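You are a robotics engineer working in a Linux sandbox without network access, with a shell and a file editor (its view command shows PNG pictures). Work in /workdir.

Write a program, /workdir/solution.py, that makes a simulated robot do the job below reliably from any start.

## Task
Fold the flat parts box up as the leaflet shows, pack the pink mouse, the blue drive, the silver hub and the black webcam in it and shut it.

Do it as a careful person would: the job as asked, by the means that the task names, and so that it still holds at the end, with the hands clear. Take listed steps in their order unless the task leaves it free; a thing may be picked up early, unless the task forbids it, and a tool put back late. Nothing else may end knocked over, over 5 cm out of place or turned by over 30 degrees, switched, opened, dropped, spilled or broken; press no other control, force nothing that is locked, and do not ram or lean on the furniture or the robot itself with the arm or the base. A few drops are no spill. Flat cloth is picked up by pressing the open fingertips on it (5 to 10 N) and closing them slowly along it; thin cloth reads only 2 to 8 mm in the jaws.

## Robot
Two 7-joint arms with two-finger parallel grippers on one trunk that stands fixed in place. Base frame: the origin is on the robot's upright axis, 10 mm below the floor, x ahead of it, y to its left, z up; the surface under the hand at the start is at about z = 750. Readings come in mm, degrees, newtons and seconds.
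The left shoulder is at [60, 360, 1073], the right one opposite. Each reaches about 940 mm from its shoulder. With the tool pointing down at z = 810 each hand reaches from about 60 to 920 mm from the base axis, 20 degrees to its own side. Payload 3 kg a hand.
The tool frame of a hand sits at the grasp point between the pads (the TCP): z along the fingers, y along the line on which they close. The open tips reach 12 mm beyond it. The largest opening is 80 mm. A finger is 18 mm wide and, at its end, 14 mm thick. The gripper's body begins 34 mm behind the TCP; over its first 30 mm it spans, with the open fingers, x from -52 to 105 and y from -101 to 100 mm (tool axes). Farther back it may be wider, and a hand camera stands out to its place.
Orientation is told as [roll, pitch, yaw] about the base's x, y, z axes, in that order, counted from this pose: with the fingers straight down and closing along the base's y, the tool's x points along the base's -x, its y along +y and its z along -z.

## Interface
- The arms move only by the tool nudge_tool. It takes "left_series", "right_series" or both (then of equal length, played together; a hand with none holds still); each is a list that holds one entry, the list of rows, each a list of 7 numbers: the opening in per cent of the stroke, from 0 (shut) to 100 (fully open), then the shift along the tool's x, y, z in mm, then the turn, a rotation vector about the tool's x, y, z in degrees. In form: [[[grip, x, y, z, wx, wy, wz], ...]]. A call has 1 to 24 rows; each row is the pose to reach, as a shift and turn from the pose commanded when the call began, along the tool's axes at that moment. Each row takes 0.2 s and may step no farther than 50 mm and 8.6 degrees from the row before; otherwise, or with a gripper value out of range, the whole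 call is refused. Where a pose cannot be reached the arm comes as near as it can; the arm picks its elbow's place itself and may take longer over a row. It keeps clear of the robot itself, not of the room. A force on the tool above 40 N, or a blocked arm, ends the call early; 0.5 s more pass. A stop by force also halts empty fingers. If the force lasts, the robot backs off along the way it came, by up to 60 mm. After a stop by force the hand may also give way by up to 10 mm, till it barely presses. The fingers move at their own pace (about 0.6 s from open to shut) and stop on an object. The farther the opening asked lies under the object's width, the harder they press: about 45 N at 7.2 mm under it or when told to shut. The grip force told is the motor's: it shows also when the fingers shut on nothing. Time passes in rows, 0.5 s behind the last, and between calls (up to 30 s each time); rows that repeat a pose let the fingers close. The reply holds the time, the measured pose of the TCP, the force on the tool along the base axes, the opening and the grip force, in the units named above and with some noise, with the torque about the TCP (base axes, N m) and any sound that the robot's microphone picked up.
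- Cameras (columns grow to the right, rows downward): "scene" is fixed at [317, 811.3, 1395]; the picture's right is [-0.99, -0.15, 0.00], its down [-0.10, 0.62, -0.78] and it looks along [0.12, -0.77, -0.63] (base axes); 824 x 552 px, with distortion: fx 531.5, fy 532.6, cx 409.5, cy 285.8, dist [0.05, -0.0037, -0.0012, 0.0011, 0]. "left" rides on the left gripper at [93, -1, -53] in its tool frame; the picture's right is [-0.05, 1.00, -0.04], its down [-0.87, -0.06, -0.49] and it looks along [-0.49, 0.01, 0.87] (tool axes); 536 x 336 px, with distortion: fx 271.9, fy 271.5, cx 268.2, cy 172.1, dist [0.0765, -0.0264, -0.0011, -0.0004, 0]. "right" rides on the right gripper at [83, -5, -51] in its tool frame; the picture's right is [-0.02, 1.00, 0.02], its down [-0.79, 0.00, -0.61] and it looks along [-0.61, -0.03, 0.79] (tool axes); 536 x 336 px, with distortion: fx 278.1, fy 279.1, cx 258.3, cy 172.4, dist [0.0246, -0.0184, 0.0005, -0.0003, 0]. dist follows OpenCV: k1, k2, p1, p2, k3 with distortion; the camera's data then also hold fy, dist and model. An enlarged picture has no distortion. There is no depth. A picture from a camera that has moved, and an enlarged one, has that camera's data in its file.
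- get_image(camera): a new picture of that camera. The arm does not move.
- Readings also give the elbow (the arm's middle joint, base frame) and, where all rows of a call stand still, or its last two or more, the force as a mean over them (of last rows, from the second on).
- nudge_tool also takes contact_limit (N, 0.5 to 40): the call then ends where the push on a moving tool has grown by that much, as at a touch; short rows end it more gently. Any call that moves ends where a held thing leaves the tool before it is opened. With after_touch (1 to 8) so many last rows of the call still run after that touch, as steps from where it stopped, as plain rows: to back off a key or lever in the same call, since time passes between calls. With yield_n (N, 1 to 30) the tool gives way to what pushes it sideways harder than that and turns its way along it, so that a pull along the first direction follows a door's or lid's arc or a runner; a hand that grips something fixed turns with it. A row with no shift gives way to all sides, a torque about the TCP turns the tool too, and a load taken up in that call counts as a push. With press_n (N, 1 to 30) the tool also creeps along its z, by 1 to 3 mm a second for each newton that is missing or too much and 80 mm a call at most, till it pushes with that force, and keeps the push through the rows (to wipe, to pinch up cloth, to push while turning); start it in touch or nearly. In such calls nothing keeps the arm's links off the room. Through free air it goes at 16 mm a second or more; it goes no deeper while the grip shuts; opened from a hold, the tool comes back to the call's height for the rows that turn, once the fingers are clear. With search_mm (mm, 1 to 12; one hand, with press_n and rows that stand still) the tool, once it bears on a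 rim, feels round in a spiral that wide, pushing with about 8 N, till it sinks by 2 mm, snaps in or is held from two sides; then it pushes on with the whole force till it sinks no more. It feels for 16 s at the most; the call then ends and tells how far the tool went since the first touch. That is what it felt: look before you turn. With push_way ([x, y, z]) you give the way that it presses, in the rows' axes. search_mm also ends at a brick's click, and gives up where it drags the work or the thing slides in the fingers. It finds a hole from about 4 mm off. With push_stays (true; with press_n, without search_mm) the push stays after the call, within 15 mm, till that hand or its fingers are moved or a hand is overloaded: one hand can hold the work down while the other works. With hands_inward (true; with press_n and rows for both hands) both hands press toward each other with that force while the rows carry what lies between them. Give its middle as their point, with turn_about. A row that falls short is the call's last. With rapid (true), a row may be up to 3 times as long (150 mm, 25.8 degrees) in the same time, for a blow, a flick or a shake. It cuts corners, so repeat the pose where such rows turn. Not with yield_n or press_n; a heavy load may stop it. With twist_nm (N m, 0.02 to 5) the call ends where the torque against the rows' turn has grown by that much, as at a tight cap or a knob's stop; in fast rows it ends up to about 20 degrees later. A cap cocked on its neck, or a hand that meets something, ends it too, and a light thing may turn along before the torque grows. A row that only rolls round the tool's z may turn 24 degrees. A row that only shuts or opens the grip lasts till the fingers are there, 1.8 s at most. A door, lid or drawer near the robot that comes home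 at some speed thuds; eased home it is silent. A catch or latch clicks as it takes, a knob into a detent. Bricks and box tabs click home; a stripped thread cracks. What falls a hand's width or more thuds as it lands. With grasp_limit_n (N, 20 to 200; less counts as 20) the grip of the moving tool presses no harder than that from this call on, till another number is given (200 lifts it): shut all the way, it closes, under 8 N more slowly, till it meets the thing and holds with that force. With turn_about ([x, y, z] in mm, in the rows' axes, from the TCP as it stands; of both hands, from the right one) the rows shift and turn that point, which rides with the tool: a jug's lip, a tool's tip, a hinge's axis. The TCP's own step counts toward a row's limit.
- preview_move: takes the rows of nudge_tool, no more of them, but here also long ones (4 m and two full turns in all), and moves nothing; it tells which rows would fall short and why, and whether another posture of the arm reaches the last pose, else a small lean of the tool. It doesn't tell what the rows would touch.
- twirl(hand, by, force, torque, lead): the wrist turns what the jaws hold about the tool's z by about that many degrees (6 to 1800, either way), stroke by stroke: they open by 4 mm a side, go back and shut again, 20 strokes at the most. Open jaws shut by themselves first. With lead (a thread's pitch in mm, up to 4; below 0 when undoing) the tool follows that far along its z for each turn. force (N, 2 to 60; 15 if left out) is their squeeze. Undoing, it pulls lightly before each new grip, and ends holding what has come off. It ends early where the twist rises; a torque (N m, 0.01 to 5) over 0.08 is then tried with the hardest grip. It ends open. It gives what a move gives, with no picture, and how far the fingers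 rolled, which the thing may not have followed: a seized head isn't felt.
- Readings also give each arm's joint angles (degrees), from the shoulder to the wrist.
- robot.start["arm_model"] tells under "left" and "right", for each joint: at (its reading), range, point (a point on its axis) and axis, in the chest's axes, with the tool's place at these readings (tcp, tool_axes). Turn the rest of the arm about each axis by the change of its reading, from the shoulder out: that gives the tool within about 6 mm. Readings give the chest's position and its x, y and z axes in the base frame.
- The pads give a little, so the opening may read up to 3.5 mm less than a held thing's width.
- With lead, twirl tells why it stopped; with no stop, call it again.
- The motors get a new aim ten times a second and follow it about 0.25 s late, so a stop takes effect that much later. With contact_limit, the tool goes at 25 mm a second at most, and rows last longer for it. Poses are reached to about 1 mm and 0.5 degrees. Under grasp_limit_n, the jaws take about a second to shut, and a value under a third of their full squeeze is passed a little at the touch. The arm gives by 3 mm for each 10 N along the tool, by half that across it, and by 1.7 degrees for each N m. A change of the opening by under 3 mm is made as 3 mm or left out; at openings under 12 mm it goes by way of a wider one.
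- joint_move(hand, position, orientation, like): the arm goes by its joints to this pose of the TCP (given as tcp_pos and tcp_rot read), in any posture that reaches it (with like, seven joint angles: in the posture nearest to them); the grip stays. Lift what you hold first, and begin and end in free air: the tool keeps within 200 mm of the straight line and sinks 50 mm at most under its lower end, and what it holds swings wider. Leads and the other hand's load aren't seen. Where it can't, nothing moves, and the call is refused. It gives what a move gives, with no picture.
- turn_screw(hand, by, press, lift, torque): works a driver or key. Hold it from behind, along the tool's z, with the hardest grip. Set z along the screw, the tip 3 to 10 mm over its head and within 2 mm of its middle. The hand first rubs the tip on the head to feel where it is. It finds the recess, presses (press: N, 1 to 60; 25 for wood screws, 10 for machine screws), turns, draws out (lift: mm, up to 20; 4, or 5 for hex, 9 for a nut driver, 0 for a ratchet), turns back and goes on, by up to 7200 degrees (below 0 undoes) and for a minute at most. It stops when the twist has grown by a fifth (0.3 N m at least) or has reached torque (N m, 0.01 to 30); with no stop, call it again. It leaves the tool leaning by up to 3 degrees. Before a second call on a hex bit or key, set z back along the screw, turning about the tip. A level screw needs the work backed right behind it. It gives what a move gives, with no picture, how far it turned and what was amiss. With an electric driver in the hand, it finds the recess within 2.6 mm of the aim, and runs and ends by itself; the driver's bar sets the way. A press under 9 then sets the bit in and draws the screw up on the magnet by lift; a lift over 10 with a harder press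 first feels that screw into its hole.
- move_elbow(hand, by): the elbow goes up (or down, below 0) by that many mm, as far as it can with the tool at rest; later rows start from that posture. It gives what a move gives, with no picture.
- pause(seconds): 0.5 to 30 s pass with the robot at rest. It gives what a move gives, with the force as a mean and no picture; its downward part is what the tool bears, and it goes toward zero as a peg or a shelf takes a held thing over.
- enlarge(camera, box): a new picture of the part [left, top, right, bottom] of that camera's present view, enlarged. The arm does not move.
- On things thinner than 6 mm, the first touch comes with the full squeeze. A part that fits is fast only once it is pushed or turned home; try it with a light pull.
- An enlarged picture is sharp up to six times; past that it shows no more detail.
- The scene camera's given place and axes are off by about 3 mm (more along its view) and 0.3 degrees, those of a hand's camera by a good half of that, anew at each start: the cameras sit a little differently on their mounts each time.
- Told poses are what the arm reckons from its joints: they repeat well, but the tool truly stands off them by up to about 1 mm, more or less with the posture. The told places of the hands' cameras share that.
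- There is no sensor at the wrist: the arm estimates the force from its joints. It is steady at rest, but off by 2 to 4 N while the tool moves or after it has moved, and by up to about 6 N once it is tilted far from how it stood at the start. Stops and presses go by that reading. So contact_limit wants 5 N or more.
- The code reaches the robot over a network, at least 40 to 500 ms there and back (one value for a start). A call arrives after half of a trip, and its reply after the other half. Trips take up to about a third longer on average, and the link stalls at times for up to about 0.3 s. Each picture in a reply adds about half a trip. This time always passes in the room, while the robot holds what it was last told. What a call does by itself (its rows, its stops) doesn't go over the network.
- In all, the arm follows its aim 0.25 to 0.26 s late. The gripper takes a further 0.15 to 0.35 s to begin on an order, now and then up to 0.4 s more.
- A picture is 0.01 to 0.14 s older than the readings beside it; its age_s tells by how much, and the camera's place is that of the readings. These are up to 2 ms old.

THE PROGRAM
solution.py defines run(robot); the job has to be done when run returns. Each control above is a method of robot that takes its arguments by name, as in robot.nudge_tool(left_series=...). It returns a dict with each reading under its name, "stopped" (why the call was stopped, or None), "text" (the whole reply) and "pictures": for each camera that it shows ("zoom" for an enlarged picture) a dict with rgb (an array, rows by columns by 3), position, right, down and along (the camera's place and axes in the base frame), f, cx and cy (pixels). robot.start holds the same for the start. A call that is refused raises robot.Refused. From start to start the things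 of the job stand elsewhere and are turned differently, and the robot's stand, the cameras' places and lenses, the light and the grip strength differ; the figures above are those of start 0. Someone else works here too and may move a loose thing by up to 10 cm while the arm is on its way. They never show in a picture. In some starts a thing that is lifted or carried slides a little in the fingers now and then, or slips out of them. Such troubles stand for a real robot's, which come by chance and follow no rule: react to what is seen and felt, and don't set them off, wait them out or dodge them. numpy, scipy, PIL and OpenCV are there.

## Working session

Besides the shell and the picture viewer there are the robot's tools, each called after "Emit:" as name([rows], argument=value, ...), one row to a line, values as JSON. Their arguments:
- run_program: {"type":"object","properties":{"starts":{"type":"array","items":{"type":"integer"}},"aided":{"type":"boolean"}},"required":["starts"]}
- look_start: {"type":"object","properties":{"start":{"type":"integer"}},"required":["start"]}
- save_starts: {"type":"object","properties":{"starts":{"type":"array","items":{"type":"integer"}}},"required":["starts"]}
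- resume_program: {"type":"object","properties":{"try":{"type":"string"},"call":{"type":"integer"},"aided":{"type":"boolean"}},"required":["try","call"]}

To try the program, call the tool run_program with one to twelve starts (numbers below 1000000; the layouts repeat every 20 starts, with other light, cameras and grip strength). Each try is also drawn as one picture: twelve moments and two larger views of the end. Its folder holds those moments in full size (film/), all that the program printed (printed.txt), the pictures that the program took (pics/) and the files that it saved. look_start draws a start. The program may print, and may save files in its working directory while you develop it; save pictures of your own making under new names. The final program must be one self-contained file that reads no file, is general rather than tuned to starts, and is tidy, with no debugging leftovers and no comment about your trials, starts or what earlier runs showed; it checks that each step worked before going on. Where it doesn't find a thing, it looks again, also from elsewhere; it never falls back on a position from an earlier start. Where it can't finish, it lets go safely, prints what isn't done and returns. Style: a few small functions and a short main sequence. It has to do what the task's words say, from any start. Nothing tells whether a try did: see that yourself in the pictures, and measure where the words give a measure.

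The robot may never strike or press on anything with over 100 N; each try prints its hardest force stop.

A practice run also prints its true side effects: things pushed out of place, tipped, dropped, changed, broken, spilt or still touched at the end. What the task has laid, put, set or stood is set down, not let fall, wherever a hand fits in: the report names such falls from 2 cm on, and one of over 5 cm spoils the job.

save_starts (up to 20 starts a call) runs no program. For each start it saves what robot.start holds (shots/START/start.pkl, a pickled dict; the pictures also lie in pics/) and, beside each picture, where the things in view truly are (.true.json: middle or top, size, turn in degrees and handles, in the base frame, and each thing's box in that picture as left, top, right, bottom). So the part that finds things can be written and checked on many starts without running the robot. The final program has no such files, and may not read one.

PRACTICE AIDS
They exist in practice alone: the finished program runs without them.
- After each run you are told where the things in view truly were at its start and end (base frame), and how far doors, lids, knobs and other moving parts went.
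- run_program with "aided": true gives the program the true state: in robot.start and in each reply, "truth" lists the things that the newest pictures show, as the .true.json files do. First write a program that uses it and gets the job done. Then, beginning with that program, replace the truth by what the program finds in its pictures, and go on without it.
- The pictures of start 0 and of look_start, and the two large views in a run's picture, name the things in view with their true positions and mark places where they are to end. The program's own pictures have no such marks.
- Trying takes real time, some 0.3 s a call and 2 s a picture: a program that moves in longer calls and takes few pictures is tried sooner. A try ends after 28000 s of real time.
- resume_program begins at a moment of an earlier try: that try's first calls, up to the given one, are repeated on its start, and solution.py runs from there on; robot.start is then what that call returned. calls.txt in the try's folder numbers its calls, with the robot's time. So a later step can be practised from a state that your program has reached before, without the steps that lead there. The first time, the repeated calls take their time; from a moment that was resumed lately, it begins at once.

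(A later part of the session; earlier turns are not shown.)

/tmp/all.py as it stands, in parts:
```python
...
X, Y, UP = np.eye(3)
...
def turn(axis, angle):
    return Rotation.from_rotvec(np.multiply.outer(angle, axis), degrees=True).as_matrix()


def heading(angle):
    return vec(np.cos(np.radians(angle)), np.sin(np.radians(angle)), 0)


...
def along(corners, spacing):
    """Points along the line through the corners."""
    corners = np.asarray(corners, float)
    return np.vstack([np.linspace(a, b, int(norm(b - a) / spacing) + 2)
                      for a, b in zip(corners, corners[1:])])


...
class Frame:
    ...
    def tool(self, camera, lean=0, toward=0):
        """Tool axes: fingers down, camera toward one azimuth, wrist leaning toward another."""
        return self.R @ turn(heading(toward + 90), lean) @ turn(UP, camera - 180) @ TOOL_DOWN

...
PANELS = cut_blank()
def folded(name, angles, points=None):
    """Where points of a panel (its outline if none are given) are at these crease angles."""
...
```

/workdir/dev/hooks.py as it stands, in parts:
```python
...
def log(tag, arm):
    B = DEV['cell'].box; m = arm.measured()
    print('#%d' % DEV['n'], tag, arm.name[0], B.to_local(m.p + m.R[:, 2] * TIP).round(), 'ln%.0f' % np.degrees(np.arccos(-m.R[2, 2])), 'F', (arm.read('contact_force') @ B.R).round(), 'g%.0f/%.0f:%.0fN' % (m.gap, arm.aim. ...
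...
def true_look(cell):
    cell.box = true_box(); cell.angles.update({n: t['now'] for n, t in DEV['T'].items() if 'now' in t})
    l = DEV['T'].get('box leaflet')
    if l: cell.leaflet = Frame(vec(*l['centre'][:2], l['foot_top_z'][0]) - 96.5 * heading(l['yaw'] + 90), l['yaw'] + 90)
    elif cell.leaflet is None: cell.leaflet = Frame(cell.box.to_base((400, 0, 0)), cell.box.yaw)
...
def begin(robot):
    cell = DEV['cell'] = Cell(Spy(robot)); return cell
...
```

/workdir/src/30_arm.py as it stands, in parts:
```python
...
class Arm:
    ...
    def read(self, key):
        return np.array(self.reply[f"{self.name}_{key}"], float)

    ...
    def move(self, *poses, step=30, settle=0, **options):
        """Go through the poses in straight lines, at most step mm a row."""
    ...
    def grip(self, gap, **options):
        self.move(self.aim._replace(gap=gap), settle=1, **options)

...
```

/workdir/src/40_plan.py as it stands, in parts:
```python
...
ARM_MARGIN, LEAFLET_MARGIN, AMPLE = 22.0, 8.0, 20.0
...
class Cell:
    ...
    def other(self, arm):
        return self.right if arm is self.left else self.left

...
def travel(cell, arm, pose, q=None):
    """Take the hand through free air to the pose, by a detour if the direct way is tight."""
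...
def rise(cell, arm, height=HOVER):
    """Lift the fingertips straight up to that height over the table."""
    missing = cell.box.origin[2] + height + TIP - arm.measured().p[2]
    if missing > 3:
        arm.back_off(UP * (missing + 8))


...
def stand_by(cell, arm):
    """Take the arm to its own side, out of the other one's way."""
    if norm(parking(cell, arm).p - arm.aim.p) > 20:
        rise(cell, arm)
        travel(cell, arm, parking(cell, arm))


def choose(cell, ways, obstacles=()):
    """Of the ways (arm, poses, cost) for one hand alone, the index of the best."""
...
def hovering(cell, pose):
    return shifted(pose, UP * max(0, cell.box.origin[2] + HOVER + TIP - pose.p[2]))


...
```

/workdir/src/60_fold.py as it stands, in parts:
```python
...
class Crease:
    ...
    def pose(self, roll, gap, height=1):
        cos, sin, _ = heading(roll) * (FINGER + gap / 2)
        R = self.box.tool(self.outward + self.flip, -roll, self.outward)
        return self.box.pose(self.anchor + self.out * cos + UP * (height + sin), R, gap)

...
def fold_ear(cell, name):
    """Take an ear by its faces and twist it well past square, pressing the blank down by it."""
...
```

```bash
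cd /workdir; cat src/40_plan.py src/60_fold.py dev/hooks.py dev/mk.sh dev/off.py; tail -40 solution.py
```

```text
# ---------------------------------------------------------------- keeping clear

LEAFLET_HALF, LEAFLET_HEIGHT, LEAFLET_SLOPE = 210.0, 265.0, 54.0
ARM_MARGIN, LEAFLET_MARGIN, AMPLE = 22.0, 8.0, 20.0
HOVER = 85.0


class Cell:
    """The two arms and what is known about the table."""

    def __init__(self, robot):
        self.robot = robot
        self.arms = self.left, self.right = Arm(robot, "left"), Arm(robot, "right")
        self.box = None      # Frame
        self.angles = {}     # crease angles by panel
        self.leaflet = None  # Frame at the middle of its lower edge, x pointing into it
        self.things = {}     # loose things by name

    def other(self, arm):
        return self.right if arm is self.left else self.left

    def obstacles(self, *states, but=None):
        """Points on the loose things and on the card, as it is and in the given states."""
        card = standing_edges(self.angles, *[{**self.angles, **state} for state in states])
        things = [thing.points() for name, thing in self.things.items() if name != but]
        return np.vstack([self.box.to_base(card), *things])


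def leaflet_distance(cell, points):
    x, y, z = np.moveaxis(cell.leaflet.to_local(points), -1, 0)
    cos, sin, _ = heading(LEAFLET_SLOPE)
    face = np.maximum.reduce([z * cos - x * sin, z - LEAFLET_HEIGHT, -x])
    beside = np.abs(y) - LEAFLET_HALF
    return np.where(beside > 0, np.hypot(np.maximum(face, 0), beside), face)


def room(cell, arm, q, others=None):
    """For rows of joint angles, the mm to spare from the leaflet, the table, the arm's own
    foot and the other arm in the given postures."""
    centres, radii = arm.balls(q)
    spare = [leaflet_distance(cell, centres) - radii - LEAFLET_MARGIN,
             2 * (centres[:, 3:, 2] - radii[3:] - cell.box.origin[2])]
    spare += [norm(centres[:, 15:] - centres[:, [k]]) - radii[15:] - radii[k] - 10 for k in range(5)]
    if others is not None:
        theirs, their_radii = cell.other(arm).balls(others)
        for posture in theirs:
            apart = (cdist(centres.reshape(-1, 3), posture) - their_radii).min(1)
            spare.append(apart.reshape(len(centres), -1) - radii - ARM_MARGIN)
    return np.min([part.min(1) for part in spare], 0)


def ease(cell, arm, poses, others=None, swivel=0.0):
    """Joint angles for the poses, and how well each is reached: below 0 it is not."""
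    q, spare = arm.solve(poses, swivel)
    return q, np.minimum(room(cell, arm, q, others), 3 * (spare - 2))


def travel(cell, arm, pose, q=None):
    """Take the hand through free air to the pose, by a detour if the direct way is tight."""
    start, end = arm.joints(), arm.solve([pose])[0][0] if q is None else q
    floor = min(arm.aim.p[2], pose.p[2]) - 12

    def clearance(a, b):
        t = np.linspace(0, 1, 13)[:, None, None]
        path = (a * (1 - t) + b * t).reshape(-1, 7)
        spare = np.minimum(room(cell, arm, path, cell.other(arm).joints()),
                           2 * (arm.links(path)[2][:, 2] - floor))
        return spare.reshape(13, -1)

    direct = clearance(start, end)
    enough = min(direct[0, 0], direct[-1, 0], AMPLE) - 3
    if direct.min() < enough:
        middle = Rotation.from_matrix(arm.links(np.linspace(start, end, 5))[3]).as_matrix()
        detours = [Pose(p + vec(dx, -arm.sign * dy, dz), R, pose.gap)
                   for p, R in product((arm.aim.p, pose.p), middle)
                   for dx, dy, dz in product((-80, 0, 80), (0, 70, 160), (20, 110))]
        via, spare = arm.solve(detours)
        spare = np.minimum.reduce([clearance(start, via).min(0), clearance(via, end).min(0), 3 * spare])
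        best = np.argmax(np.minimum(spare, enough) - (norm(via - start) + norm(via - end)) / 200)
        if max(spare[best], direct.min()) < min(enough, -8):
            raise Trouble(f"the {arm.name} arm has no clear way")
        if spare[best] > direct.min():
            arm.jump(detours[best], via[best])
    arm.jump(pose, end)
    if pose.gap != arm.aim.gap:
        arm.grip(pose.gap)


def rise(cell, arm, height=HOVER):
    """Lift the fingertips straight up to that height over the table."""
    missing = cell.box.origin[2] + height + TIP - arm.measured().p[2]
    if missing > 3:
        arm.back_off(UP * (missing + 8))


def parking(cell, arm):
    place = Frame((*arm.shoulder[:2], cell.box.origin[2]), -arm.sign * 12)
    return place.pose((420, 0, 240), place.tool(180), arm.aim.gap)


def stand_by(cell, arm):
    """Take the arm to its own side, out of the other one's way."""
    if norm(parking(cell, arm).p - arm.aim.p) > 20:
        rise(cell, arm)
        travel(cell, arm, parking(cell, arm))


def choose(cell, ways, obstacles=()):
    """Of the ways (arm, poses, cost) for one hand alone, the index of the best."""
    scores = []
    for arm, poses, cost in ways:
        other = cell.other(arm)
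        path = [hovering(cell, poses[0]), *poses, hovering(cell, poses[-1])]
        q, spare = ease(cell, arm, path, other.solve([parking(cell, other)])[0])
        free = 5 * (arm.hand_clearance(poses, obstacles).min() - 1.5)
        spare = min(spare.min(), free, AMPLE, 90 - np.ptp(q[:, 6]))
        scores.append(spare - cost if spare > -8 else -np.inf)
    if max(scores) == -np.inf:
        raise Trouble("no hand finds room")
    return int(np.argmax(scores))


def hovering(cell, pose):
    return shifted(pose, UP * max(0, cell.box.origin[2] + HOVER + TIP - pose.p[2]))


def plan_hold(cell, ways, spots, sweep):
    """Choose one of the ways (arm, poses, cost) to do a fold, and a pose in which the other hand
    presses the card down at one of the spots meanwhile: (way's index, pose, joints, mm to spare)."""
    box, obstacles, best, holds = cell.box, cell.obstacles(*sweep), (-np.inf,), {}
    for index, (arm, poses, cost) in enumerate(ways):
        poses = [hovering(cell, poses[0]), *poses, hovering(cell, poses[-1])]
        path, spare = ease(cell, arm, poses)
        spare = min(spare.min(), AMPLE, 90 - np.ptp(path[:, 6]))
        if spare - cost <= max(best[0], -AMPLE - cost):
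            continue
        holder = cell.other(arm)
        if holder not in holds:
            holds[holder] = hold_poses(cell, holder, spots, obstacles)
        options, q, their_spare, their_cost = holds[holder]
        if not options:
            continue
        both = np.minimum.reduce([their_spare, room(cell, holder, q, path), np.full(len(q), spare)])
        lever = norm(np.array([option.p for option in options]) - poses[1].p) / 40
        score = both - cost - their_cost - lever
        k = np.argmax(score)
        if score[k] > best[0]:
            best = (score[k], index, options[k], q[k], both[k])
    if len(best) == 1 or best[-1] < -8:
        raise Trouble("the hands find no room for a fold")
    return best[1:]


def hold_poses(cell, arm, spots, obstacles):
    """The poses in which the open hand can press on the spots, with joints, room and cost."""
    box = cell.box
    grid = list(product(spots, range(0, 360, 15), (-40, -25, -12, 0, 12, 22)))
    poses = [box.pose((*spot, CARD + abs(lean) / 9), box.tool(camera, lean, camera), OPEN)
             for spot, camera, lean in grid]
    free = 5 * (arm.hand_clearance(poses, obstacles) - 1.5)
    keep = np.repeat(np.flatnonzero(free > 0), 2)
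    swivel = np.resize((0.0, -50.0), len(keep))
    q, spare = ease(cell, arm, [poses[k] for k in keep], swivel=swivel)
    cost = np.abs([grid[k][2] for k in keep]) / 12 + np.abs(swivel) / 20
    good = spare > -8
    return ([poses[k] for k in keep[good]], q[good], np.minimum(spare, free[keep])[good], cost[good])


def hold_down(cell, ways, spots, sweep):
    """Press the card down with one hand and bring the other over the start of the best of the
    ways; returns that way's index."""
    index, pose, q, _ = plan_hold(cell, ways, spots, sweep)
    arm, poses, _ = ways[index]
    holder = cell.other(arm)
    stand_by(cell, arm)
    above = hovering(cell, pose)
    travel(cell, holder, above, holder.solve([above], q[2])[0][0])
    holder.move(shifted(pose, UP * 5), step=20)
    holder.move(shifted(pose, UP * -2), step=3)
    holder.press(-UP, 20, settle=9, push_stays=True)
    travel(cell, arm, hovering(cell, poses[0]))
    return index


# ---------------------------------------------------------------- folding

FLOOR_SPOTS = list(product((-40, -15, 15, 40), (-36, 0, 36)))
LID_SPOTS = list(product((-35, 0, 35), (145, 175, 205, 235, 260)))
FLAT_SPOTS = list(product((-40, 0, 40), (-150, -105, -50, 0, 55, 105, 160)))


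ROLL, LEVEL, ANCHOR_FORCE, LIGHT, GRIP_STEP = 26.0, -2.0, 28.0, 13.0, 3.1


class Crease:
    """Poses of a hand that folds a panel: one fingertip stands on the card inside the crease
    and the hand rolls about it, while the other finger takes the panel's edge along."""

    def __init__(self, box, name, station, flip, angle=0):
        panel = PANELS[name]
        self.box, self.outward, self.flip, self.out = box, panel.outward, flip, heading(panel.outward)
        self.width = np.max(np.array(panel.outline) @ self.out[:2]) - panel.hinge
        reach, self.edge_height, _ = heading(angle) * self.width
        self.inset = min(FINGER + OPEN - reach - 4, 1.25 * self.width)
        self.wide = self.inset - FINGER + reach + 4
        self.anchor = self.out * (panel.hinge - self.inset) + np.abs(self.out[[1, 0, 2]]) * station

    def pose(self, roll, gap, height=1):
        cos, sin, _ = heading(roll) * (FINGER + gap / 2)
        R = self.box.tool(self.outward + self.flip, -roll, self.outward)
        return self.box.pose(self.anchor + self.out * cos + UP * (height + sin), R, gap)

    def edge_gap(self, roll, on_pad):
        """The opening that reaches the panel's edge, which lies that high on the pad."""
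        cos, sin, _ = heading(roll + LEVEL) * self.inset
        return cos + np.sqrt(max(self.width ** 2 - (sin + on_pad) ** 2, 200)) - FINGER

    def bending_gap(self, angle):
        """The opening at which the rolled hand has bent the panel over to that angle."""
        offset = self.inset * heading(angle)[1] + CARD / 2 * (1 + heading(angle)[0])
        return offset / heading(angle - ROLL - LEVEL)[1] - FINGER


def anchored(arm, poses, force, rows=2):
    """Go through the poses, a few at a time, with the anchor finger pressed down."""
    for first in range(0, len(poses), rows):
        arm.press(-UP, force, *poses[first:first + rows], push_stays=True, grasp_limit_n=20)
        if DEV.get('v'): log('  .', arm)


def roll_edge(arm, crease, first_roll, last_roll, squeeze, force):
    """Set the anchor finger down, pinch the panel's edge by that many mm and roll it up."""
    arm.move(crease.pose(first_roll, crease.wide, 9), step=20)
    arm.move(crease.pose(first_roll, crease.wide), step=3)
    first_force = force if first_roll == LEVEL else LIGHT
    anchored(arm, [arm.aim] * 5, first_force, 5)
    while arm.read("grip_force") < 3 and arm.aim.gap > crease.wide - 10:
        gap = arm.aim.gap - GRIP_STEP
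        anchored(arm, [arm.aim._replace(gap=gap), crease.pose(first_roll, gap)], first_force)
    anchored(arm, [arm.aim] * 3, force, 3)
    on_pad = max(0, crease.edge_height - CARD - (crease.wide + 9) * heading(first_roll)[1])
    offset = arm.measured().gap - crease.edge_gap(first_roll, on_pad)
    poses, aim = [], arm.aim.gap
    for roll in np.arange(last_roll, first_roll + 1, -2.5)[::-1]:
        gap = crease.edge_gap(roll, on_pad) + offset
        aim -= GRIP_STEP * max(0, np.ceil((aim - gap + squeeze) / GRIP_STEP))
        poses.append(crease.pose(roll, gap)._replace(gap=aim))
    anchored(arm, poses, force)
    log('lifted %.0f h%.0f' % (offset, on_pad), arm)


def let_spring(arm, crease, roll, gap):
    """Ease the pinch, take the load off the anchor finger and open."""
    anchored(arm, [arm.aim._replace(gap=max(arm.aim.gap, arm.measured().gap))], 15)
    arm.move(crease.pose(roll, arm.aim.gap, 11), step=5)
    arm.move(crease.pose(roll, gap, 14), step=6)
    arm.sync()
    log(' off', arm)


def fold_panel(cell, arm, name, station, flip, angle, overhang=False):
    """Take a flat panel off the table and bend it over to that angle."""
    for attempt in range(5):
        true_look(cell)
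        rest = cell.angles.get(name, 0)
        if rest > 60: break
        crease = Crease(cell.box, name, station, flip, rest)
        if not attempt:
            travel(cell, arm, hovering(cell, crease.pose(LEVEL, crease.wide)))
        try:
            if rest < 8 and not overhang:
                roll_edge(arm, crease, LEVEL, 20, 6, ANCHOR_FORCE)
                let_spring(arm, crease, 20, OPEN)
                continue
            roll = np.degrees((crease.edge_height - 18) / 89)
            roll_edge(arm, crease, -7 if rest < 8 else max(roll, 0.5), ROLL, 3, 22)
            if crease.width < 40 or rest > 25:
                gaps = np.arange(arm.aim.gap, crease.bending_gap(angle) - 7, -GRIP_STEP)
                anchored(arm, [crease.pose(ROLL, gap + 3)._replace(gap=gap) for gap in gaps], 16)
                log('bent', arm)
                arm.back_off(-48 * arm.aim.R[:, 2], step=25)
                arm.grip(OPEN); log(' off', arm)
            else:
                let_spring(arm, crease, ROLL, OPEN)
        except Trouble as e:
            log('FAIL ' + str(e)[:30], arm); arm.back_off(UP * 14); arm.grip(80)
    rise(cell, arm)


def fold_ear(cell, name):
    """Take an ear by its faces and twist it well past square, pressing the blank down by it."""
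    box, side, out = cell.box, PANELS[name].parent, PANELS[name].outward
    spot = [(127 * heading(PANELS[side].outward)[0], 117 * heading(out)[1])]
    sense = np.sign(np.prod(spot))

    def holding(angle, camera, gap, press):
        point = folded(name, {side: 90, name: angle}, spot)[0] - UP * press
        return box.pose(point, box.tool(camera + sense * angle, press / 1.5, -out), gap)

    angles = [*range(0, 141, 10), 146, *range(140, 79, -10)]
    ways = [(arm, [holding(0, camera, 56, 0)] + [holding(a, camera, 0, 3) for a in angles], 0)
            for arm, camera in product(cell.arms, (-90, 90))]
    arm, poses, _ = ways[choose(cell, ways)]
    stand_by(cell, cell.other(arm))
    travel(cell, arm, hovering(cell, poses[0]))
    arm.move(poses[0], step=20)
    arm.grip(0, grasp_limit_n=40)
    log('grip', arm)
    arm.move(*poses[1:17], step=8)
    log('ear', arm)
    arm.move(*poses[17:], step=8)
    arm.grip(30)
    rise(cell, arm)
    log(' off', arm)



# ======== DEV HOOKS
import time
np.set_printoptions(precision=1, suppress=True, linewidth=200)
POSES = [[423.97, 130.31, 751.02, -8.95], [618.24, 71.6, 736.02, 11.14], [616.38, 100.02, 738.02, 20.69], [506.12, 78.28, 739.98, 25.6], [687.78, 200.65, 740.02, -8.08], [512.08, 244.99, 739.02, -12.55], [587.06, 217.77, 747.02, -11.31], [434.83, 171.62, 732.98, 5.88], [522.71, 68.17, 739.98, -1.97], [434.19, 261.43, 732.98, 20.97], [521.03, 247.81, 749.02, 30.6], [572.91, 190.04, 733.02, 10.08], [390.74, 218.93, 739.98, 2.77], [525.82, 209.43, 735.98, -0.24], [458.38, 160.1, 744.98, -7.91], [582.83, 199.81, 747.98, 55.73], [560.26, 221.81, 745.98, 35.67], [518.16, 16.38, 740.02, -22.67], [488.86, 289.36, 748.98, 3.17], [488.97, 233.15, 746.02, -5.04]]
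MODEL = {'left': {'at': [11.08, 16.79, 4.71, 109.25, -1.67, 54.0, 16.64], 'range': [[-164.0, 164.0], [-99.0, 99.0], [-164.0, 164.0], [6.0, 174.0], [-164.0, 164.0], [-33.0, 179.0], [-209.0, 119.0]], 'point': [[60.0, 360.0, 0.0], [60.0, 360.0, 0.0], [149.6, 342.4, 302.5], [225.5, 320.7, 278.8], [570.5, 220.5, 119.9], [570.5, 220.5, 119.9], [654.8, 195.3, 12.9]], 'axis': [[0.0, 0.0, -1.0], [0.1922, 0.9813, 0.0], [-0.2836, 0.0555, -0.9573], [0.2688, 0.9629, -0.0237], [-0.7755, 0.231, 0.5875], [0.2854, 0.9584, -0.0001], [-0.0002, 0.0002, 1.0]], 'slides': [False, False, False, False, False, False, False], 'tcp': [654.9, 195.3, -87.1], 'tool_axes': [[-1.0, -0.001, -0.0002], [-0.001, 1.0, -0.0002], [0.0002, -0.0002, -1.0]]}, 'right': {'at': [4.9, -21.08, 5.04, 151.6, 2.4, 49.42, 8.04], 'range': [[-164.0, 164.0], [-99.0, 99.0], [-164.0, 164.0], [6.0, 174.0], [-164.0, 164.0], [-33.0, 179.0], [-209.0, 119.0]], 'point': [[60.0, -360.0, 0.0], [60.0, -360.0, 0.0], [-53.2, -369.7, 294.9], [22.5, -355.9, 324.4], [363.9, -304.2, 137.3], [363.9, -304.2, 137.3], [451.1, -291.8, 30.3]], 'axis': [[0.0, 0.0, 1.0], [-0.0854, 0.9963, 0.0], [-0.3583, -0.0307, 0.9331], [-0.1668, 0.9855, -0.0316], [0.7521, 0.1064, -0.6504], [-0.1399, 0.9902, 0.0002], [0.0, 0.0002, -1.0]], 'slides': [False, False, False, False, False, False, False], 'tcp': [451.1, -291.8, -69.7], 'tool_axes': [[-1.0, -0.0001, 0.0], [-0.0001, 1.0, 0.0002], [0.0, 0.0002, -1.0]]}}
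DEV = {'T': {}, 'fresh': set(), 'n': 0}
class Spy:
    def __init__(s, robot):
        s.r = robot; s.Refused = robot.Refused; s.start = dict(robot.start); s.note(robot.start)
        if 'arm_model' not in s.start or 'left' not in s.start['pictures']:
            s.start = s.pause(seconds=0.5); s.start['arm_model'] = MODEL
            s.start['pictures'] = {c: s.get_image(camera=c)['pictures'][c] for c in ('left', 'right', 'scene')}
    def note(s, r):
        if r.get('truth'): DEV['fresh'] = set()
        for t in r.get('truth') or []:
            n = t['name'].replace('flat parts box ', '').replace('lid wing', 'wing').replace('lid flap', 'flap'); DEV['T'][n] = t; DEV['fresh'].add(n)
        for l in r['text'].split('\n'):
            if l.startswith(('sound', 'stopped in')) and not DEV.get('quiet') or 'out of reach' in l: print('   #%d' % DEV['n'], l.replace('the force on the tool passed its limit at ', '').split('(the readings')[0][:150])
        return r
    def __getattr__(s, k):
        def call(**kw):
            DEV['n'] += 1
            return s.note(getattr(s.r, k)(**kw))
        return call
def state(all=False):
    T = DEV['T']; b = T.get('flat parts box')
    if not b: return ''
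    return f"box {b['centre'][0]:.0f},{b['centre'][1]:.0f},{b['yaw']:.0f}" + (f" TILT{b['tilt']} " if b['tilt'] else ' ') + ' '.join(''.join(w[0] for w in n.split()) + f"={t['now']:.0f}" for n, t in sorted(T.items()) if 'now' in t and (all or abs(t['now'] - DEV.setdefault('shown', {}).get(n, 0)) > 1.5) and not DEV.setdefault('shown', {}).update({n: t['now']}))
def log(tag, arm):
    B = DEV['cell'].box; m = arm.measured()
    print('#%d' % DEV['n'], tag, arm.name[0], B.to_local(m.p + m.R[:, 2] * TIP).round(), 'ln%.0f' % np.degrees(np.arccos(-m.R[2, 2])), 'F', (arm.read('contact_force') @ B.R).round(), 'g%.0f/%.0f:%.0fN' % (m.gap, arm.aim.gap, arm.read('grip_force')), state())
def true_box():
    b = DEV['T']['flat parts box']
    for x, y, z, a in POSES:
        if abs(x - b['centre'][0]) < .8 and abs(y - b['centre'][1]) < .8 and abs(a - b['yaw']) < .7: return Frame((x, y, z - 1.5), a)
    return Frame((*b['centre'][:2], b['foot_top_z'][0]), b['yaw'])
def true_look(cell):
    cell.box = true_box(); cell.angles.update({n: t['now'] for n, t in DEV['T'].items() if 'now' in t})
    l = DEV['T'].get('box leaflet')
    if l: cell.leaflet = Frame(vec(*l['centre'][:2], l['foot_top_z'][0]) - 96.5 * heading(l['yaw'] + 90), l['yaw'] + 90)
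    elif cell.leaflet is None: cell.leaflet = Frame(cell.box.to_base((400, 0, 0)), cell.box.yaw)
_plan_hold = plan_hold
def plan_hold(cell, ways, spots, sweep):
    t = time.time(); r = _plan_hold(cell, ways, spots, sweep); w = ways[r[0]]; B = cell.box
    print('plan', w[0].name[0], B.to_local(w[1][0].p).round(), 'cam%.0f' % azimuth(w[1][0].R[:, 0] @ B.R), '| hold', B.to_local(r[1].p).round(), 'cam%.0f' % azimuth(r[1].R[:, 0] @ B.R), 'lean%.0f' % np.degrees(np.arcsin(-r[1].R[2, 0])), 'sw%.0f' % r[2][2], 'spare %.0f' % r[3], '%.1fs' % (time.time() - t))
    return r
def begin(robot):
    cell = DEV['cell'] = Cell(Spy(robot)); return cell
def attempt(cell, arm, name, *a):
    true_look(cell); print('---', name, arm.name)
    stand_by(cell, cell.other(arm))
    fold_panel(cell, arm, name, *a)
#!/bin/bash
cat /workdir/src/*.py /workdir/dev/hooks.py - > /workdir/solution.py
import pickle, json, glob, sys, time
src = ''.join(open(f).read() for f in sorted(glob.glob('/workdir/src/*.py'))) + open('/workdir/dev/hooks.py').read()
open('/tmp/all.py','w').write(src)
exec(compile(src, '/tmp/all.py', 'exec'))
class Fake:
    class Refused(Exception): pass
    def __init__(s, n):
        s.start = pickle.load(open(f'/workdir/shots/{n}/start.pkl', 'rb'))
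        T = {}
        for c in ('left', 'right', 'scene'):
            t = json.load(open(f'/workdir/shots/{n}/pics/000_{c}.true.json'))
            for x in t['things']: T[x['name']] = x
        s.start['truth'] = list(T.values())
def load(n):
    DEV['T'].clear()
    cell = begin(Fake(n)); true_look(cell); return cell
        def call(**kw):
            DEV['n'] += 1
            return s.note(getattr(s.r, k)(**kw))
        return call
def state(all=False):
    T = DEV['T']; b = T.get('flat parts box')
    if not b: return ''
    return f"box {b['centre'][0]:.0f},{b['centre'][1]:.0f},{b['yaw']:.0f}" + (f" TILT{b['tilt']} " if b['tilt'] else ' ') + ' '.join(''.join(w[0] for w in n.split()) + f"={t['now']:.0f}" for n, t in sorted(T.items()) if 'now' in t and (all or abs(t['now'] - DEV.setdefault('shown', {}).get(n, 0)) > 1.5) and not DEV.setdefault('shown', {}).update({n: t['now']}))
def log(tag, arm):
    B = DEV['cell'].box; m = arm.measured()
    print('#%d' % DEV['n'], tag, arm.name[0], B.to_local(m.p + m.R[:, 2] * TIP).round(), 'ln%.0f' % np.degrees(np.arccos(-m.R[2, 2])), 'F', (arm.read('contact_force') @ B.R).round(), 'g%.0f/%.0f:%.0fN' % (m.gap, arm.aim.gap, arm.read('grip_force')), state())
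def true_box():
    b = DEV['T']['flat parts box']
    for x, y, z, a in POSES:
        if abs(x - b['centre'][0]) < .8 and abs(y - b['centre'][1]) < .8 and abs(a - b['yaw']) < .7: return Frame((x, y, z - 1.5), a)
    return Frame((*b['centre'][:2], b['foot_top_z'][0]), b['yaw'])
def true_look(cell):
    cell.box = true_box(); cell.angles.update({n: t['now'] for n, t in DEV['T'].items() if 'now' in t})
    l = DEV['T'].get('box leaflet')
    if l: cell.leaflet = Frame(vec(*l['centre'][:2], l['foot_top_z'][0]) - 96.5 * heading(l['yaw'] + 90), l['yaw'] + 90)
    elif cell.leaflet is None: cell.leaflet = Frame(cell.box.to_base((400, 0, 0)), cell.box.yaw)
_plan_hold = plan_hold
def plan_hold(cell, ways, spots, sweep):
    t = time.time(); r = _plan_hold(cell, ways, spots, sweep); w = ways[r[0]]; B = cell.box
    print('plan', w[0].name[0], B.to_local(w[1][0].p).round(), 'cam%.0f' % azimuth(w[1][0].R[:, 0] @ B.R), '| hold', B.to_local(r[1].p).round(), 'cam%.0f' % azimuth(r[1].R[:, 0] @ B.R), 'lean%.0f' % np.degrees(np.arcsin(-r[1].R[2, 0])), 'sw%.0f' % r[2][2], 'spare %.0f' % r[3], '%.1fs' % (time.time() - t))
    return r
def begin(robot):
    cell = DEV['cell'] = Cell(Spy(robot)); return cell
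def attempt(cell, arm, name, *a):
    true_look(cell); print('---', name, arm.name)
    stand_by(cell, cell.other(arm))
    fold_panel(cell, arm, name, *a)
def run(robot):
    cell = begin(robot)
    attempt(cell, cell.left, 'right side', 0, 90, 135)
    attempt(cell, cell.right, 'left side', 0, 90, 135, True)
    for n in ('left front ear', 'left back ear', 'right front ear', 'right back ear'):
        true_look(cell)
        try: fold_ear(cell, n)
        except Trouble as e: print(n, e)
```

View /workdir/start0/pics/000_scene.png

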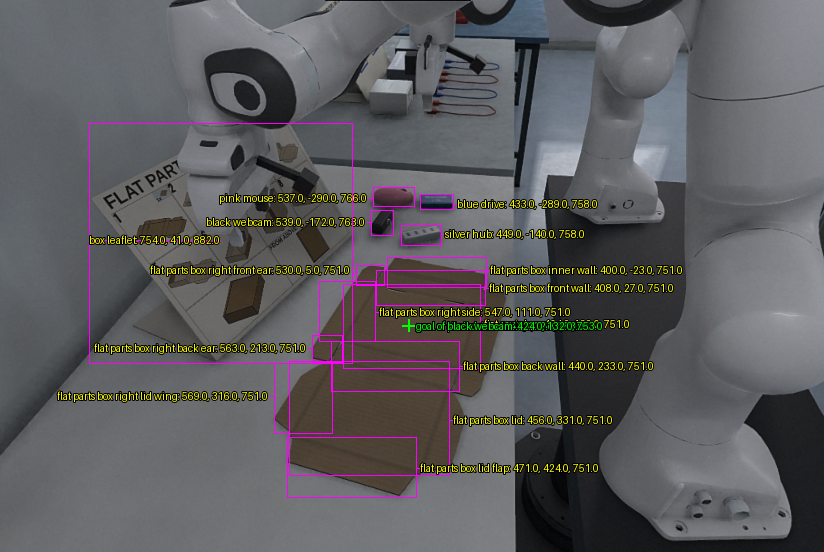

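View /workdir/pics/leaf.png

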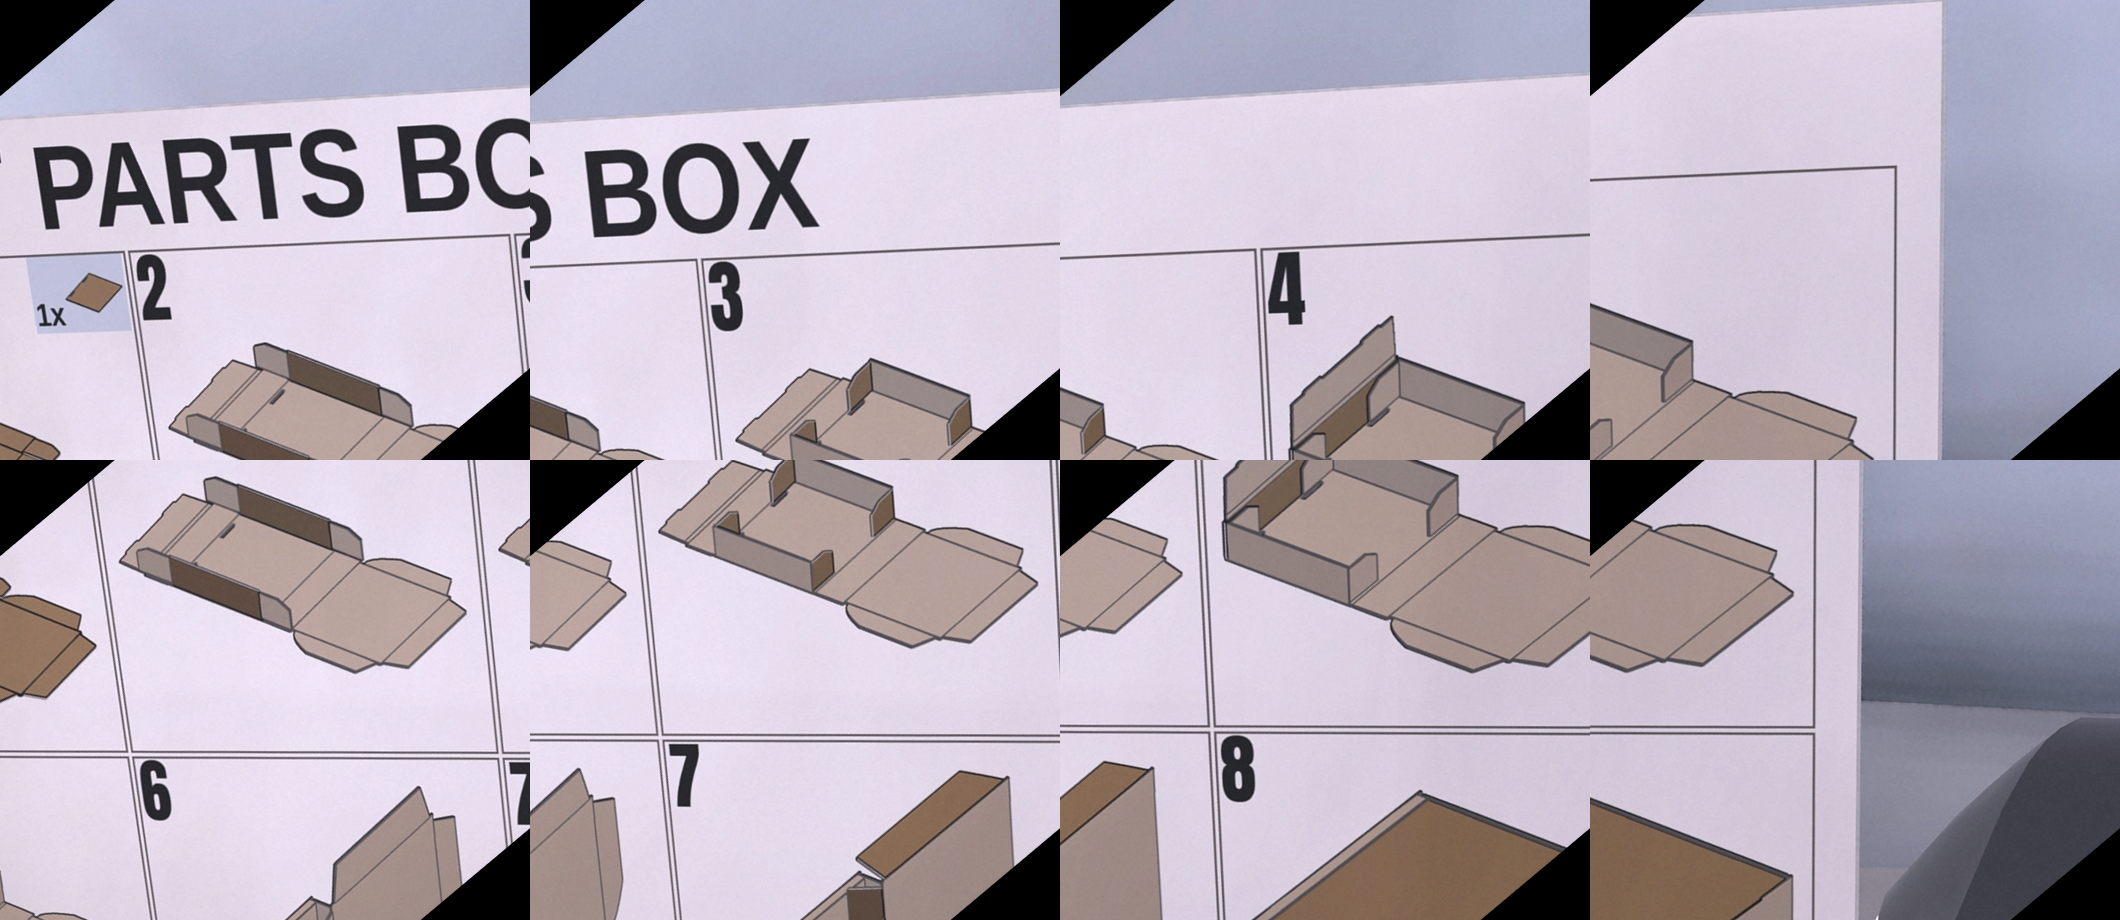

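View /workdir/pics/maps.png

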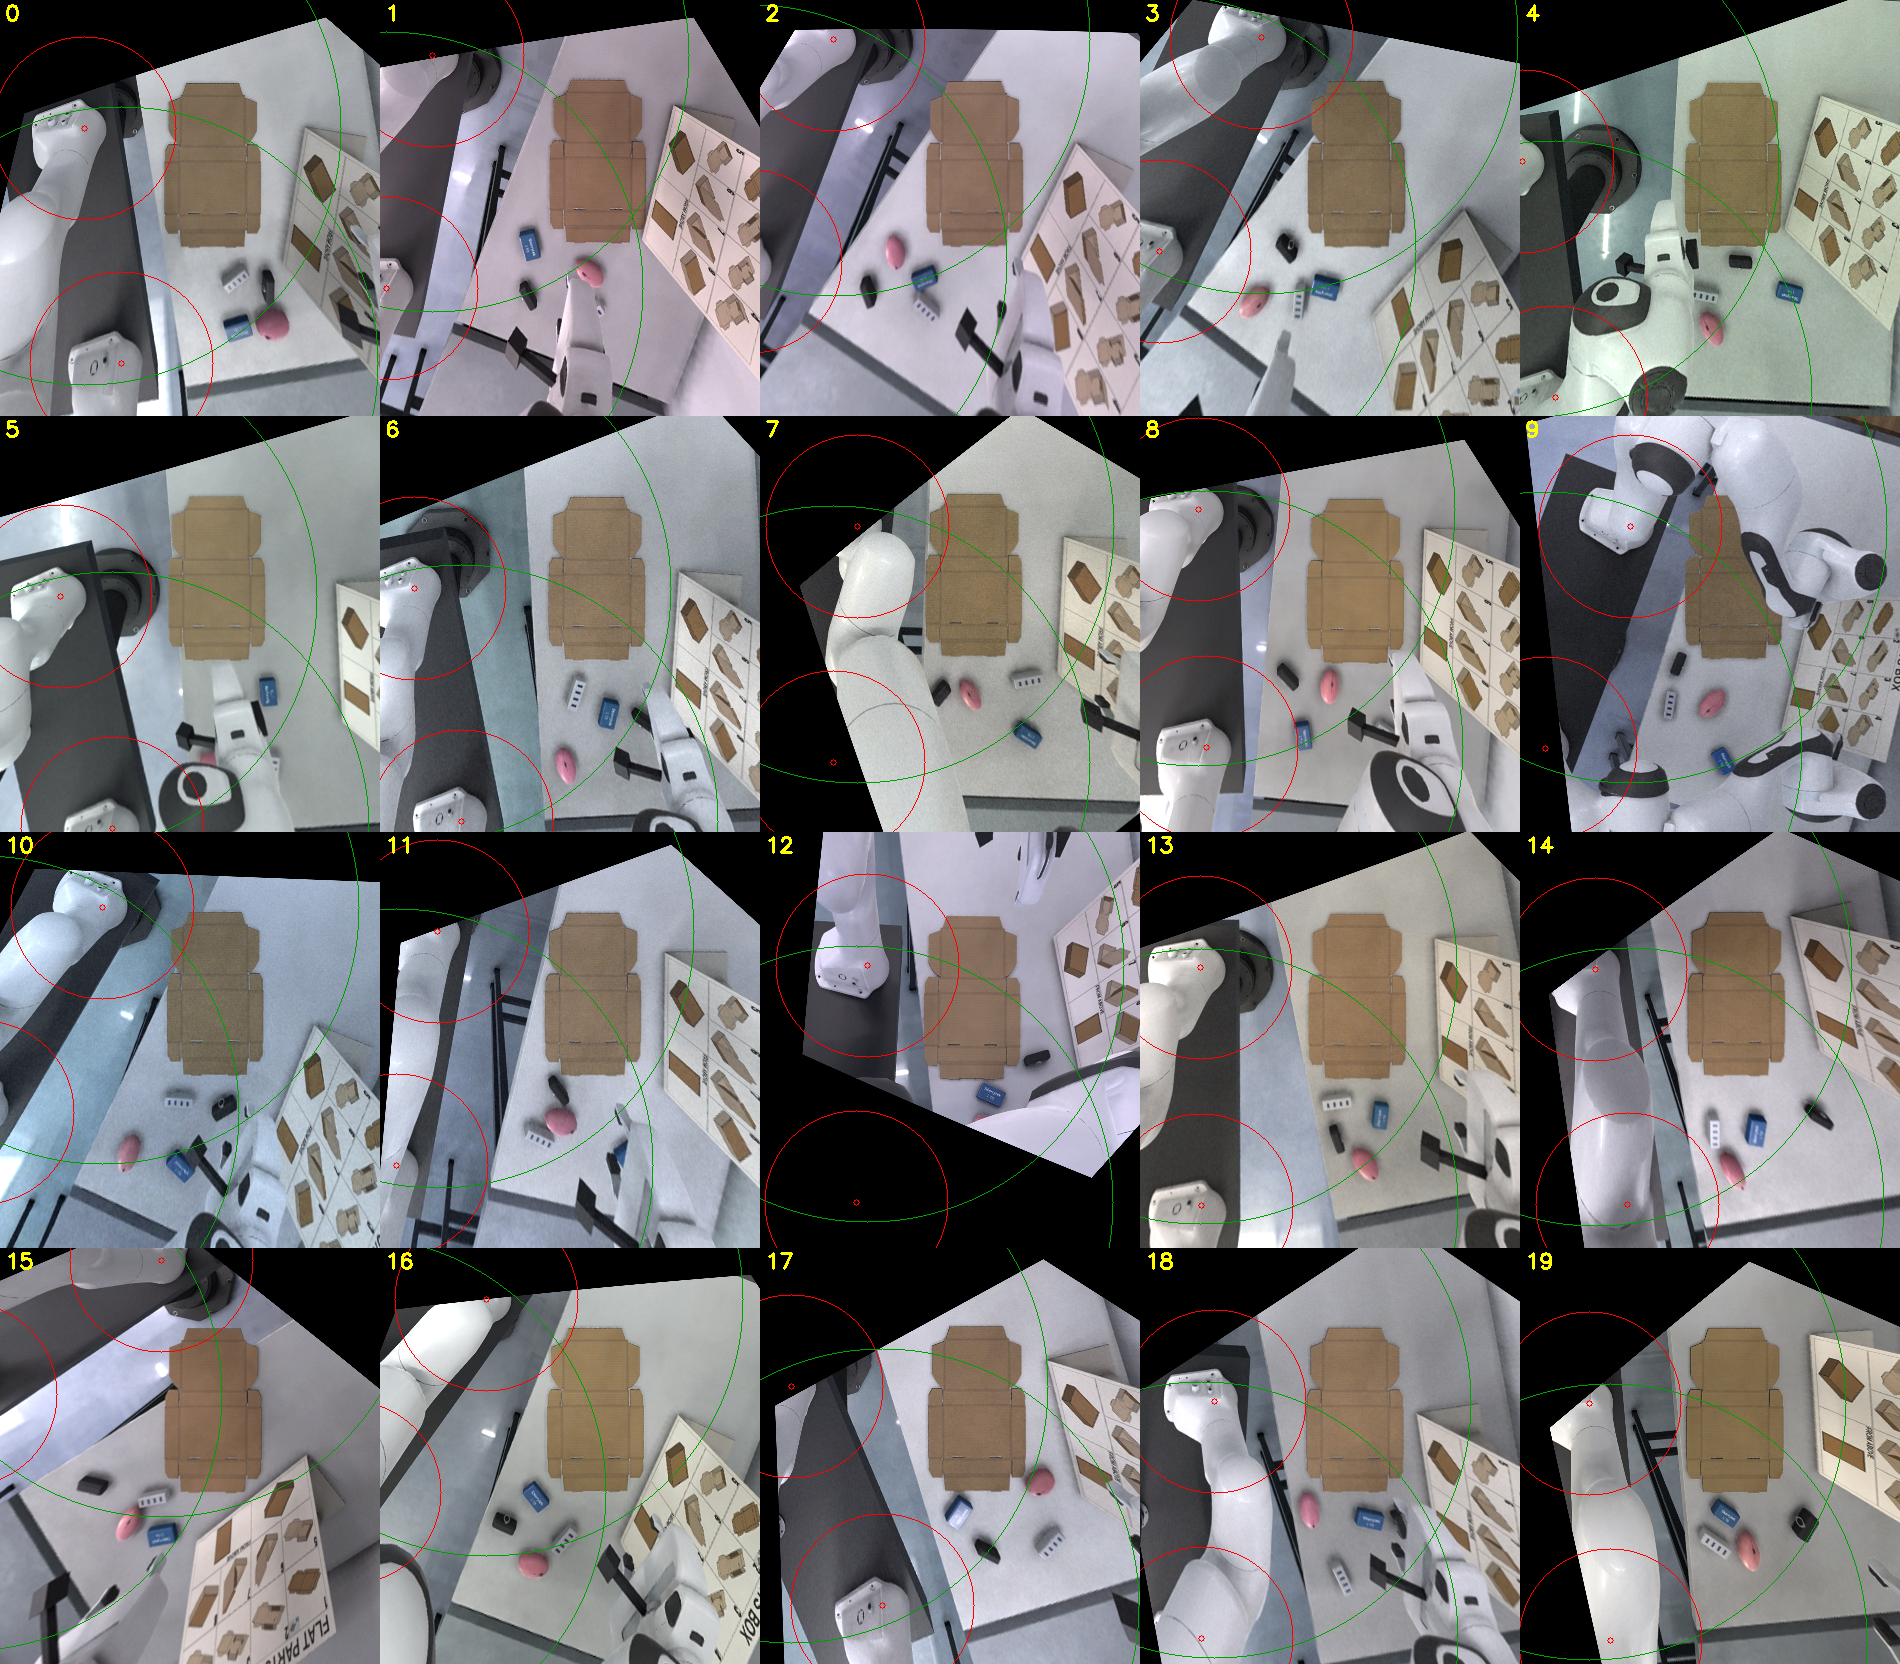

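```bash
cd /workdir; python - <<'E'
s=open('src/40_plan.py').read()
s=s.replace("spare = min(spare.min(), free, AMPLE, 90 - np.ptp(q[:, 6]))","spare = min(spare.min(), free, AMPLE, 90 - np.abs(np.diff(q[:, 6])).max())")
open('src/40_plan.py','w').write(s)
E
dev/mk.sh <<'E'
def run(robot):
    cell = begin(robot)
    for n in ('left front ear', 'left back ear', 'right front ear', 'right back ear'):
        true_look(cell); print(n)
        try: fold_ear(cell, n)
        except Trouble as e: print(n, e)
E
```

```text
(no output)
```

Emit:
resume_program(try="057_start5", call=111, aided=true)

```text
start 5: the program ran to its end; ended at 265 s after 42 calls; force stops 0; side effects: none; picture: runs/058_start5/film.png
truly, at the start (base frame, mm): flat parts box middle [512.0, 245.0, 739.0], turned -13.0 degrees; pink mouse middle [396.0, -223.0, 754.0], turned 66.0 degrees; flat parts box inside top [512.0, 247.0, 741.0], turned -13.0 degrees; blue drive middle [602.0, -51.0, 746.0], turned 83.0 degrees; silver hub middle [564.0, -283.0, 747.0], turned -108.0 degrees; black webcam middle [495.0, -42.0, 750.0], turned -64.0 degrees; flat parts box front wall middle [489.0, 143.0, 739.0], turned to -0.0 degrees (shut 90.0, open 0.0); flat parts box wall top middle [484.0, 118.0, 739.0], turned to -0.0 degrees (shut 90.0, open 0.0); flat parts box left side middle [391.0, 272.0, 739.0], turned to -0.0 degrees (shut 90.0, open 0.0); flat parts box left front ear middle [368.0, 168.0, 739.0], turned to -0.0 degrees (shut 90.0, open 0.0); flat parts box inner wall middle [478.0, 93.0, 739.0], turned to 0.0 degrees (shut 90.0, open 0.0); flat parts box back wall middle [535.0, 347.0, 739.0], turned to -0.0 degrees (shut 90.0, open 0.0); flat parts box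 right side middle [633.0, 218.0, 739.0], turned to 0.0 degrees (shut 90.0, open 0.0); flat parts box right front ear middle [610.0, 114.0, 739.0], turned to -0.0 degrees (shut 90.0, open 0.0); flat parts box left back ear middle [414.0, 373.0, 739.0], turned to 0.0 degrees (shut 90.0, open 0.0); flat parts box right back ear middle [656.0, 319.0, 739.0], turned to 0.0 degrees (shut 90.0, open 0.0)
truly, at the end (base frame, mm): flat parts box middle [746.0, 25.0, 742.0], turned 47.0 degrees; pink mouse middle [396.0, -223.0, 754.0], turned 66.0 degrees; blue drive middle [607.0, -66.0, 746.0], turned 80.0 degrees; silver hub middle [564.0, -283.0, 747.0], turned -108.0 degrees; black webcam middle [489.0, -53.0, 750.0], turned -51.0 degrees; flat parts box right back ear middle [754.0, 182.0, 760.0], turned to -24.3 degrees (shut 90.0, open 0.0); flat parts box right lid wing middle [674.0, 249.0, 744.0], turned to 1.4 degrees (shut 90.0, open 0.0); flat parts box right side middle [822.0, 106.0, 765.0], turned to 64.8 degrees (shut 90.0, open 0.0); flat parts box back wall middle [670.0, 96.0, 742.0], turned to 0.0 degrees (shut 90.0, open 0.0); flat parts box lid middle [598.0, 164.0, 742.0], turned to 0.1 degrees (shut 90.0, open 0.0); flat parts box left back ear middle [625.0, 21.0, 769.0], turned to 73.4 degrees (shut 90.0, open 0.0); flat parts box right front ear middle [899.0, 32.0, 766.0], turned to 1.1 degrees (shut 90.0, open 0.0); flat parts box lid flap middle [529.0, 229.0, 742.0], turned to 0.0 degrees (shut 90.0, open 0.0); flat parts box front wall middle [822.0, -46.0, 743.0], turned to 1.0 degrees (shut 90.0, open 0.0); flat parts box left side middle [671.0, -54.0, 762.0], turned to 72.0 degrees (shut 90.0, open 0.0); flat parts box left lid wing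 middle [517.0, 83.0, 740.0], turned to 0.2 degrees (shut 90.0, open 0.0)
truly, parts that move: flat parts box front wall turns from 90 (shut) to 0 (open) degrees: -0 at the start, -0 to 4.1 on the way, 1 at the end; flat parts box wall top turns from 90 (shut) to 0 (open) degrees: -0 at the start, -0 to -0 on the way, -0 at the end; flat parts box left side turns from 90 (shut) to 0 (open) degrees: -0 at the start, -0.1 to 134.9 on the way, 72 at the end; flat parts box left front ear turns from 90 (shut) to 0 (open) degrees: -0 at the start, -1.9 to 143.3 on the way, 73.5 at the end; flat parts box inner wall turns from 90 (shut) to 0 (open) degrees: 0 at the start, 0 to 0.1 on the way, 0.1 at the end; flat parts box back wall turns from 90 (shut) to 0 (open) degrees: -0 at the start, -3.9 to 5.9 on the way, 0 at the end; flat parts box right side turns from 90 (shut) to 0 (open) degrees: 0 at the start, 0 to 115.3 on the way, 64.8 at the end; flat parts box right front ear turns from 90 (shut) to 0 (open) degrees: -0 at the start, -10.4 to 1.7 on the way, 1.1 at the end
left front ear
#9 grip r [-102. -117.   28.] ln0 F [-0. -0.  3.] g2/0:39N box 502,258,-12 TILT1 bw=-2 lfe=-2 ls=90 rs=60
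#11 ear r [-80. -44.  27.] ln1 F [-2. -1.  5.] g2/0:39N box 502,263,-11 bw=0 lfe=143 ls=93
#14  off r [-64. -85.  90.] ln2 F [-0.  0. -1.] g30/30:0N box 502,263,-11 lfe=74 ls=72
left back ear
#19 grip l [-102.  117.   27.] ln0 F [-1.  1.  2.] g2/0:39N box 498,260,-13 TILT2 bw=2 lbe=-2 ls=90
#21 ear l [-79.  46.  27.] ln1 F [ 2.  3. 11.] g2/0:39N box 498,260,-13 bw=0 lbe=143 ls=92
#24  off l [-64.  85.  89.] ln2 F [-0.  1. -0.] g30/30:0N box 499,259,-13 lbe=74 ls=73
right front ear
#28 grip l [ 102. -117.   30.] ln0 F [-1. -0.  5.] g2/0:39N box 518,273,-23 TILT4 bw=-2 fw=4 rfe=-10 rs=87
#30 ear l [ 80. -48.  31.] ln2 F [-7. -4. 18.] g2/0:39N box 705,124,-157 TILT5 bw=-4 l=-2 rfe=1 rs=92
#33  off l [ 63. -85.  86.] ln2 F [ 0.  1. -1.] g30/30:0N box 668,264,-93 bw=-0 fw=1 l=0 rs=61
right back ear
#37 grip l [101. 118.  29.] ln0 F [-2.  1.  3.] g2/0:40N box 658,260,-88 TILT5 bw=4 rbe=-5 rs=87
#39 ear l [78. 49. 29.] ln2 F [-5.  3.  8.] g2/0:38N box 757,31,56 TILT7 rs=92
#42  off l [63. 84. 88.] ln2 F [-1. -0.  0.] g30/30:0N box 746,25,47 TILT1 bw=0 rbe=-24 rs=65
```

```bash
cd /workdir; python - <<'E'
s=open('src/60_fold.py').read()
i=s.index('def fold_ear')
s=s[:i]+'''def fold_ear(cell, name):
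    """Take an ear by its faces and twist it well past square. The hand keeps tipping the side's
    far end onto the table, so that the blank does not turn along."""
    box, side, out = cell.box, PANELS[name].parent, PANELS[name].outward
    spot = [(127 * heading(PANELS[side].outward)[0], 117 * heading(out)[1])]
    sense, tipping = np.sign(np.prod(spot)), box.R @ heading(out - 90)
    angles = [*range(0, 141, 10), 148, *range(140, 79, -10)]

    def twisting(camera):
        R = box.tool(camera)
        poses = [box.pose(folded(name, {side: 90}, spot)[0], R, 56)]
        R = turn(tipping, 5) @ R
        for angle, step in zip(angles, np.diff(angles, prepend=0)):
            R = turn(tipping, 0.5 * (step >= 0)) @ turn(UP, sense * step) @ R
            poses.append(box.pose(folded(name, {side: 90, name: angle}, spot)[0] + UP * 5, R, 0))
        return poses

    ways = [(arm, twisting(camera), 0) for arm, camera in product(cell.arms, (-90, 90))]
    arm, poses, _ = ways[choose(cell, ways)]
    stand_by(cell, cell.other(arm))
    travel(cell, arm, hovering(cell, poses[0]))
    arm.move(poses[0], step=20)
    arm.grip(0, grasp_limit_n=40)
    log('grip', arm)
    arm.move(*poses[1:2], step=8)
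    log('lean', arm)
    arm.move(*poses[2:8], step=8)
    log('60', arm)
    arm.move(*poses[8:17], step=8)
    log('ear', arm)
    arm.move(*poses[17:], step=8)
    arm.grip(30)
    rise(cell, arm)
    log(' off', arm)


'''
open('src/60_fold.py','w').write(s)
E
dev/mk.sh <<'E'
def run(robot):
    cell = begin(robot)
    for n in ('right front ear', 'right back ear', 'left back ear', 'left front ear'):
        true_look(cell); print(n)
        try: fold_ear(cell, n)
        except Trouble as e: print(n, e)
E
```

```text
(no output)
```

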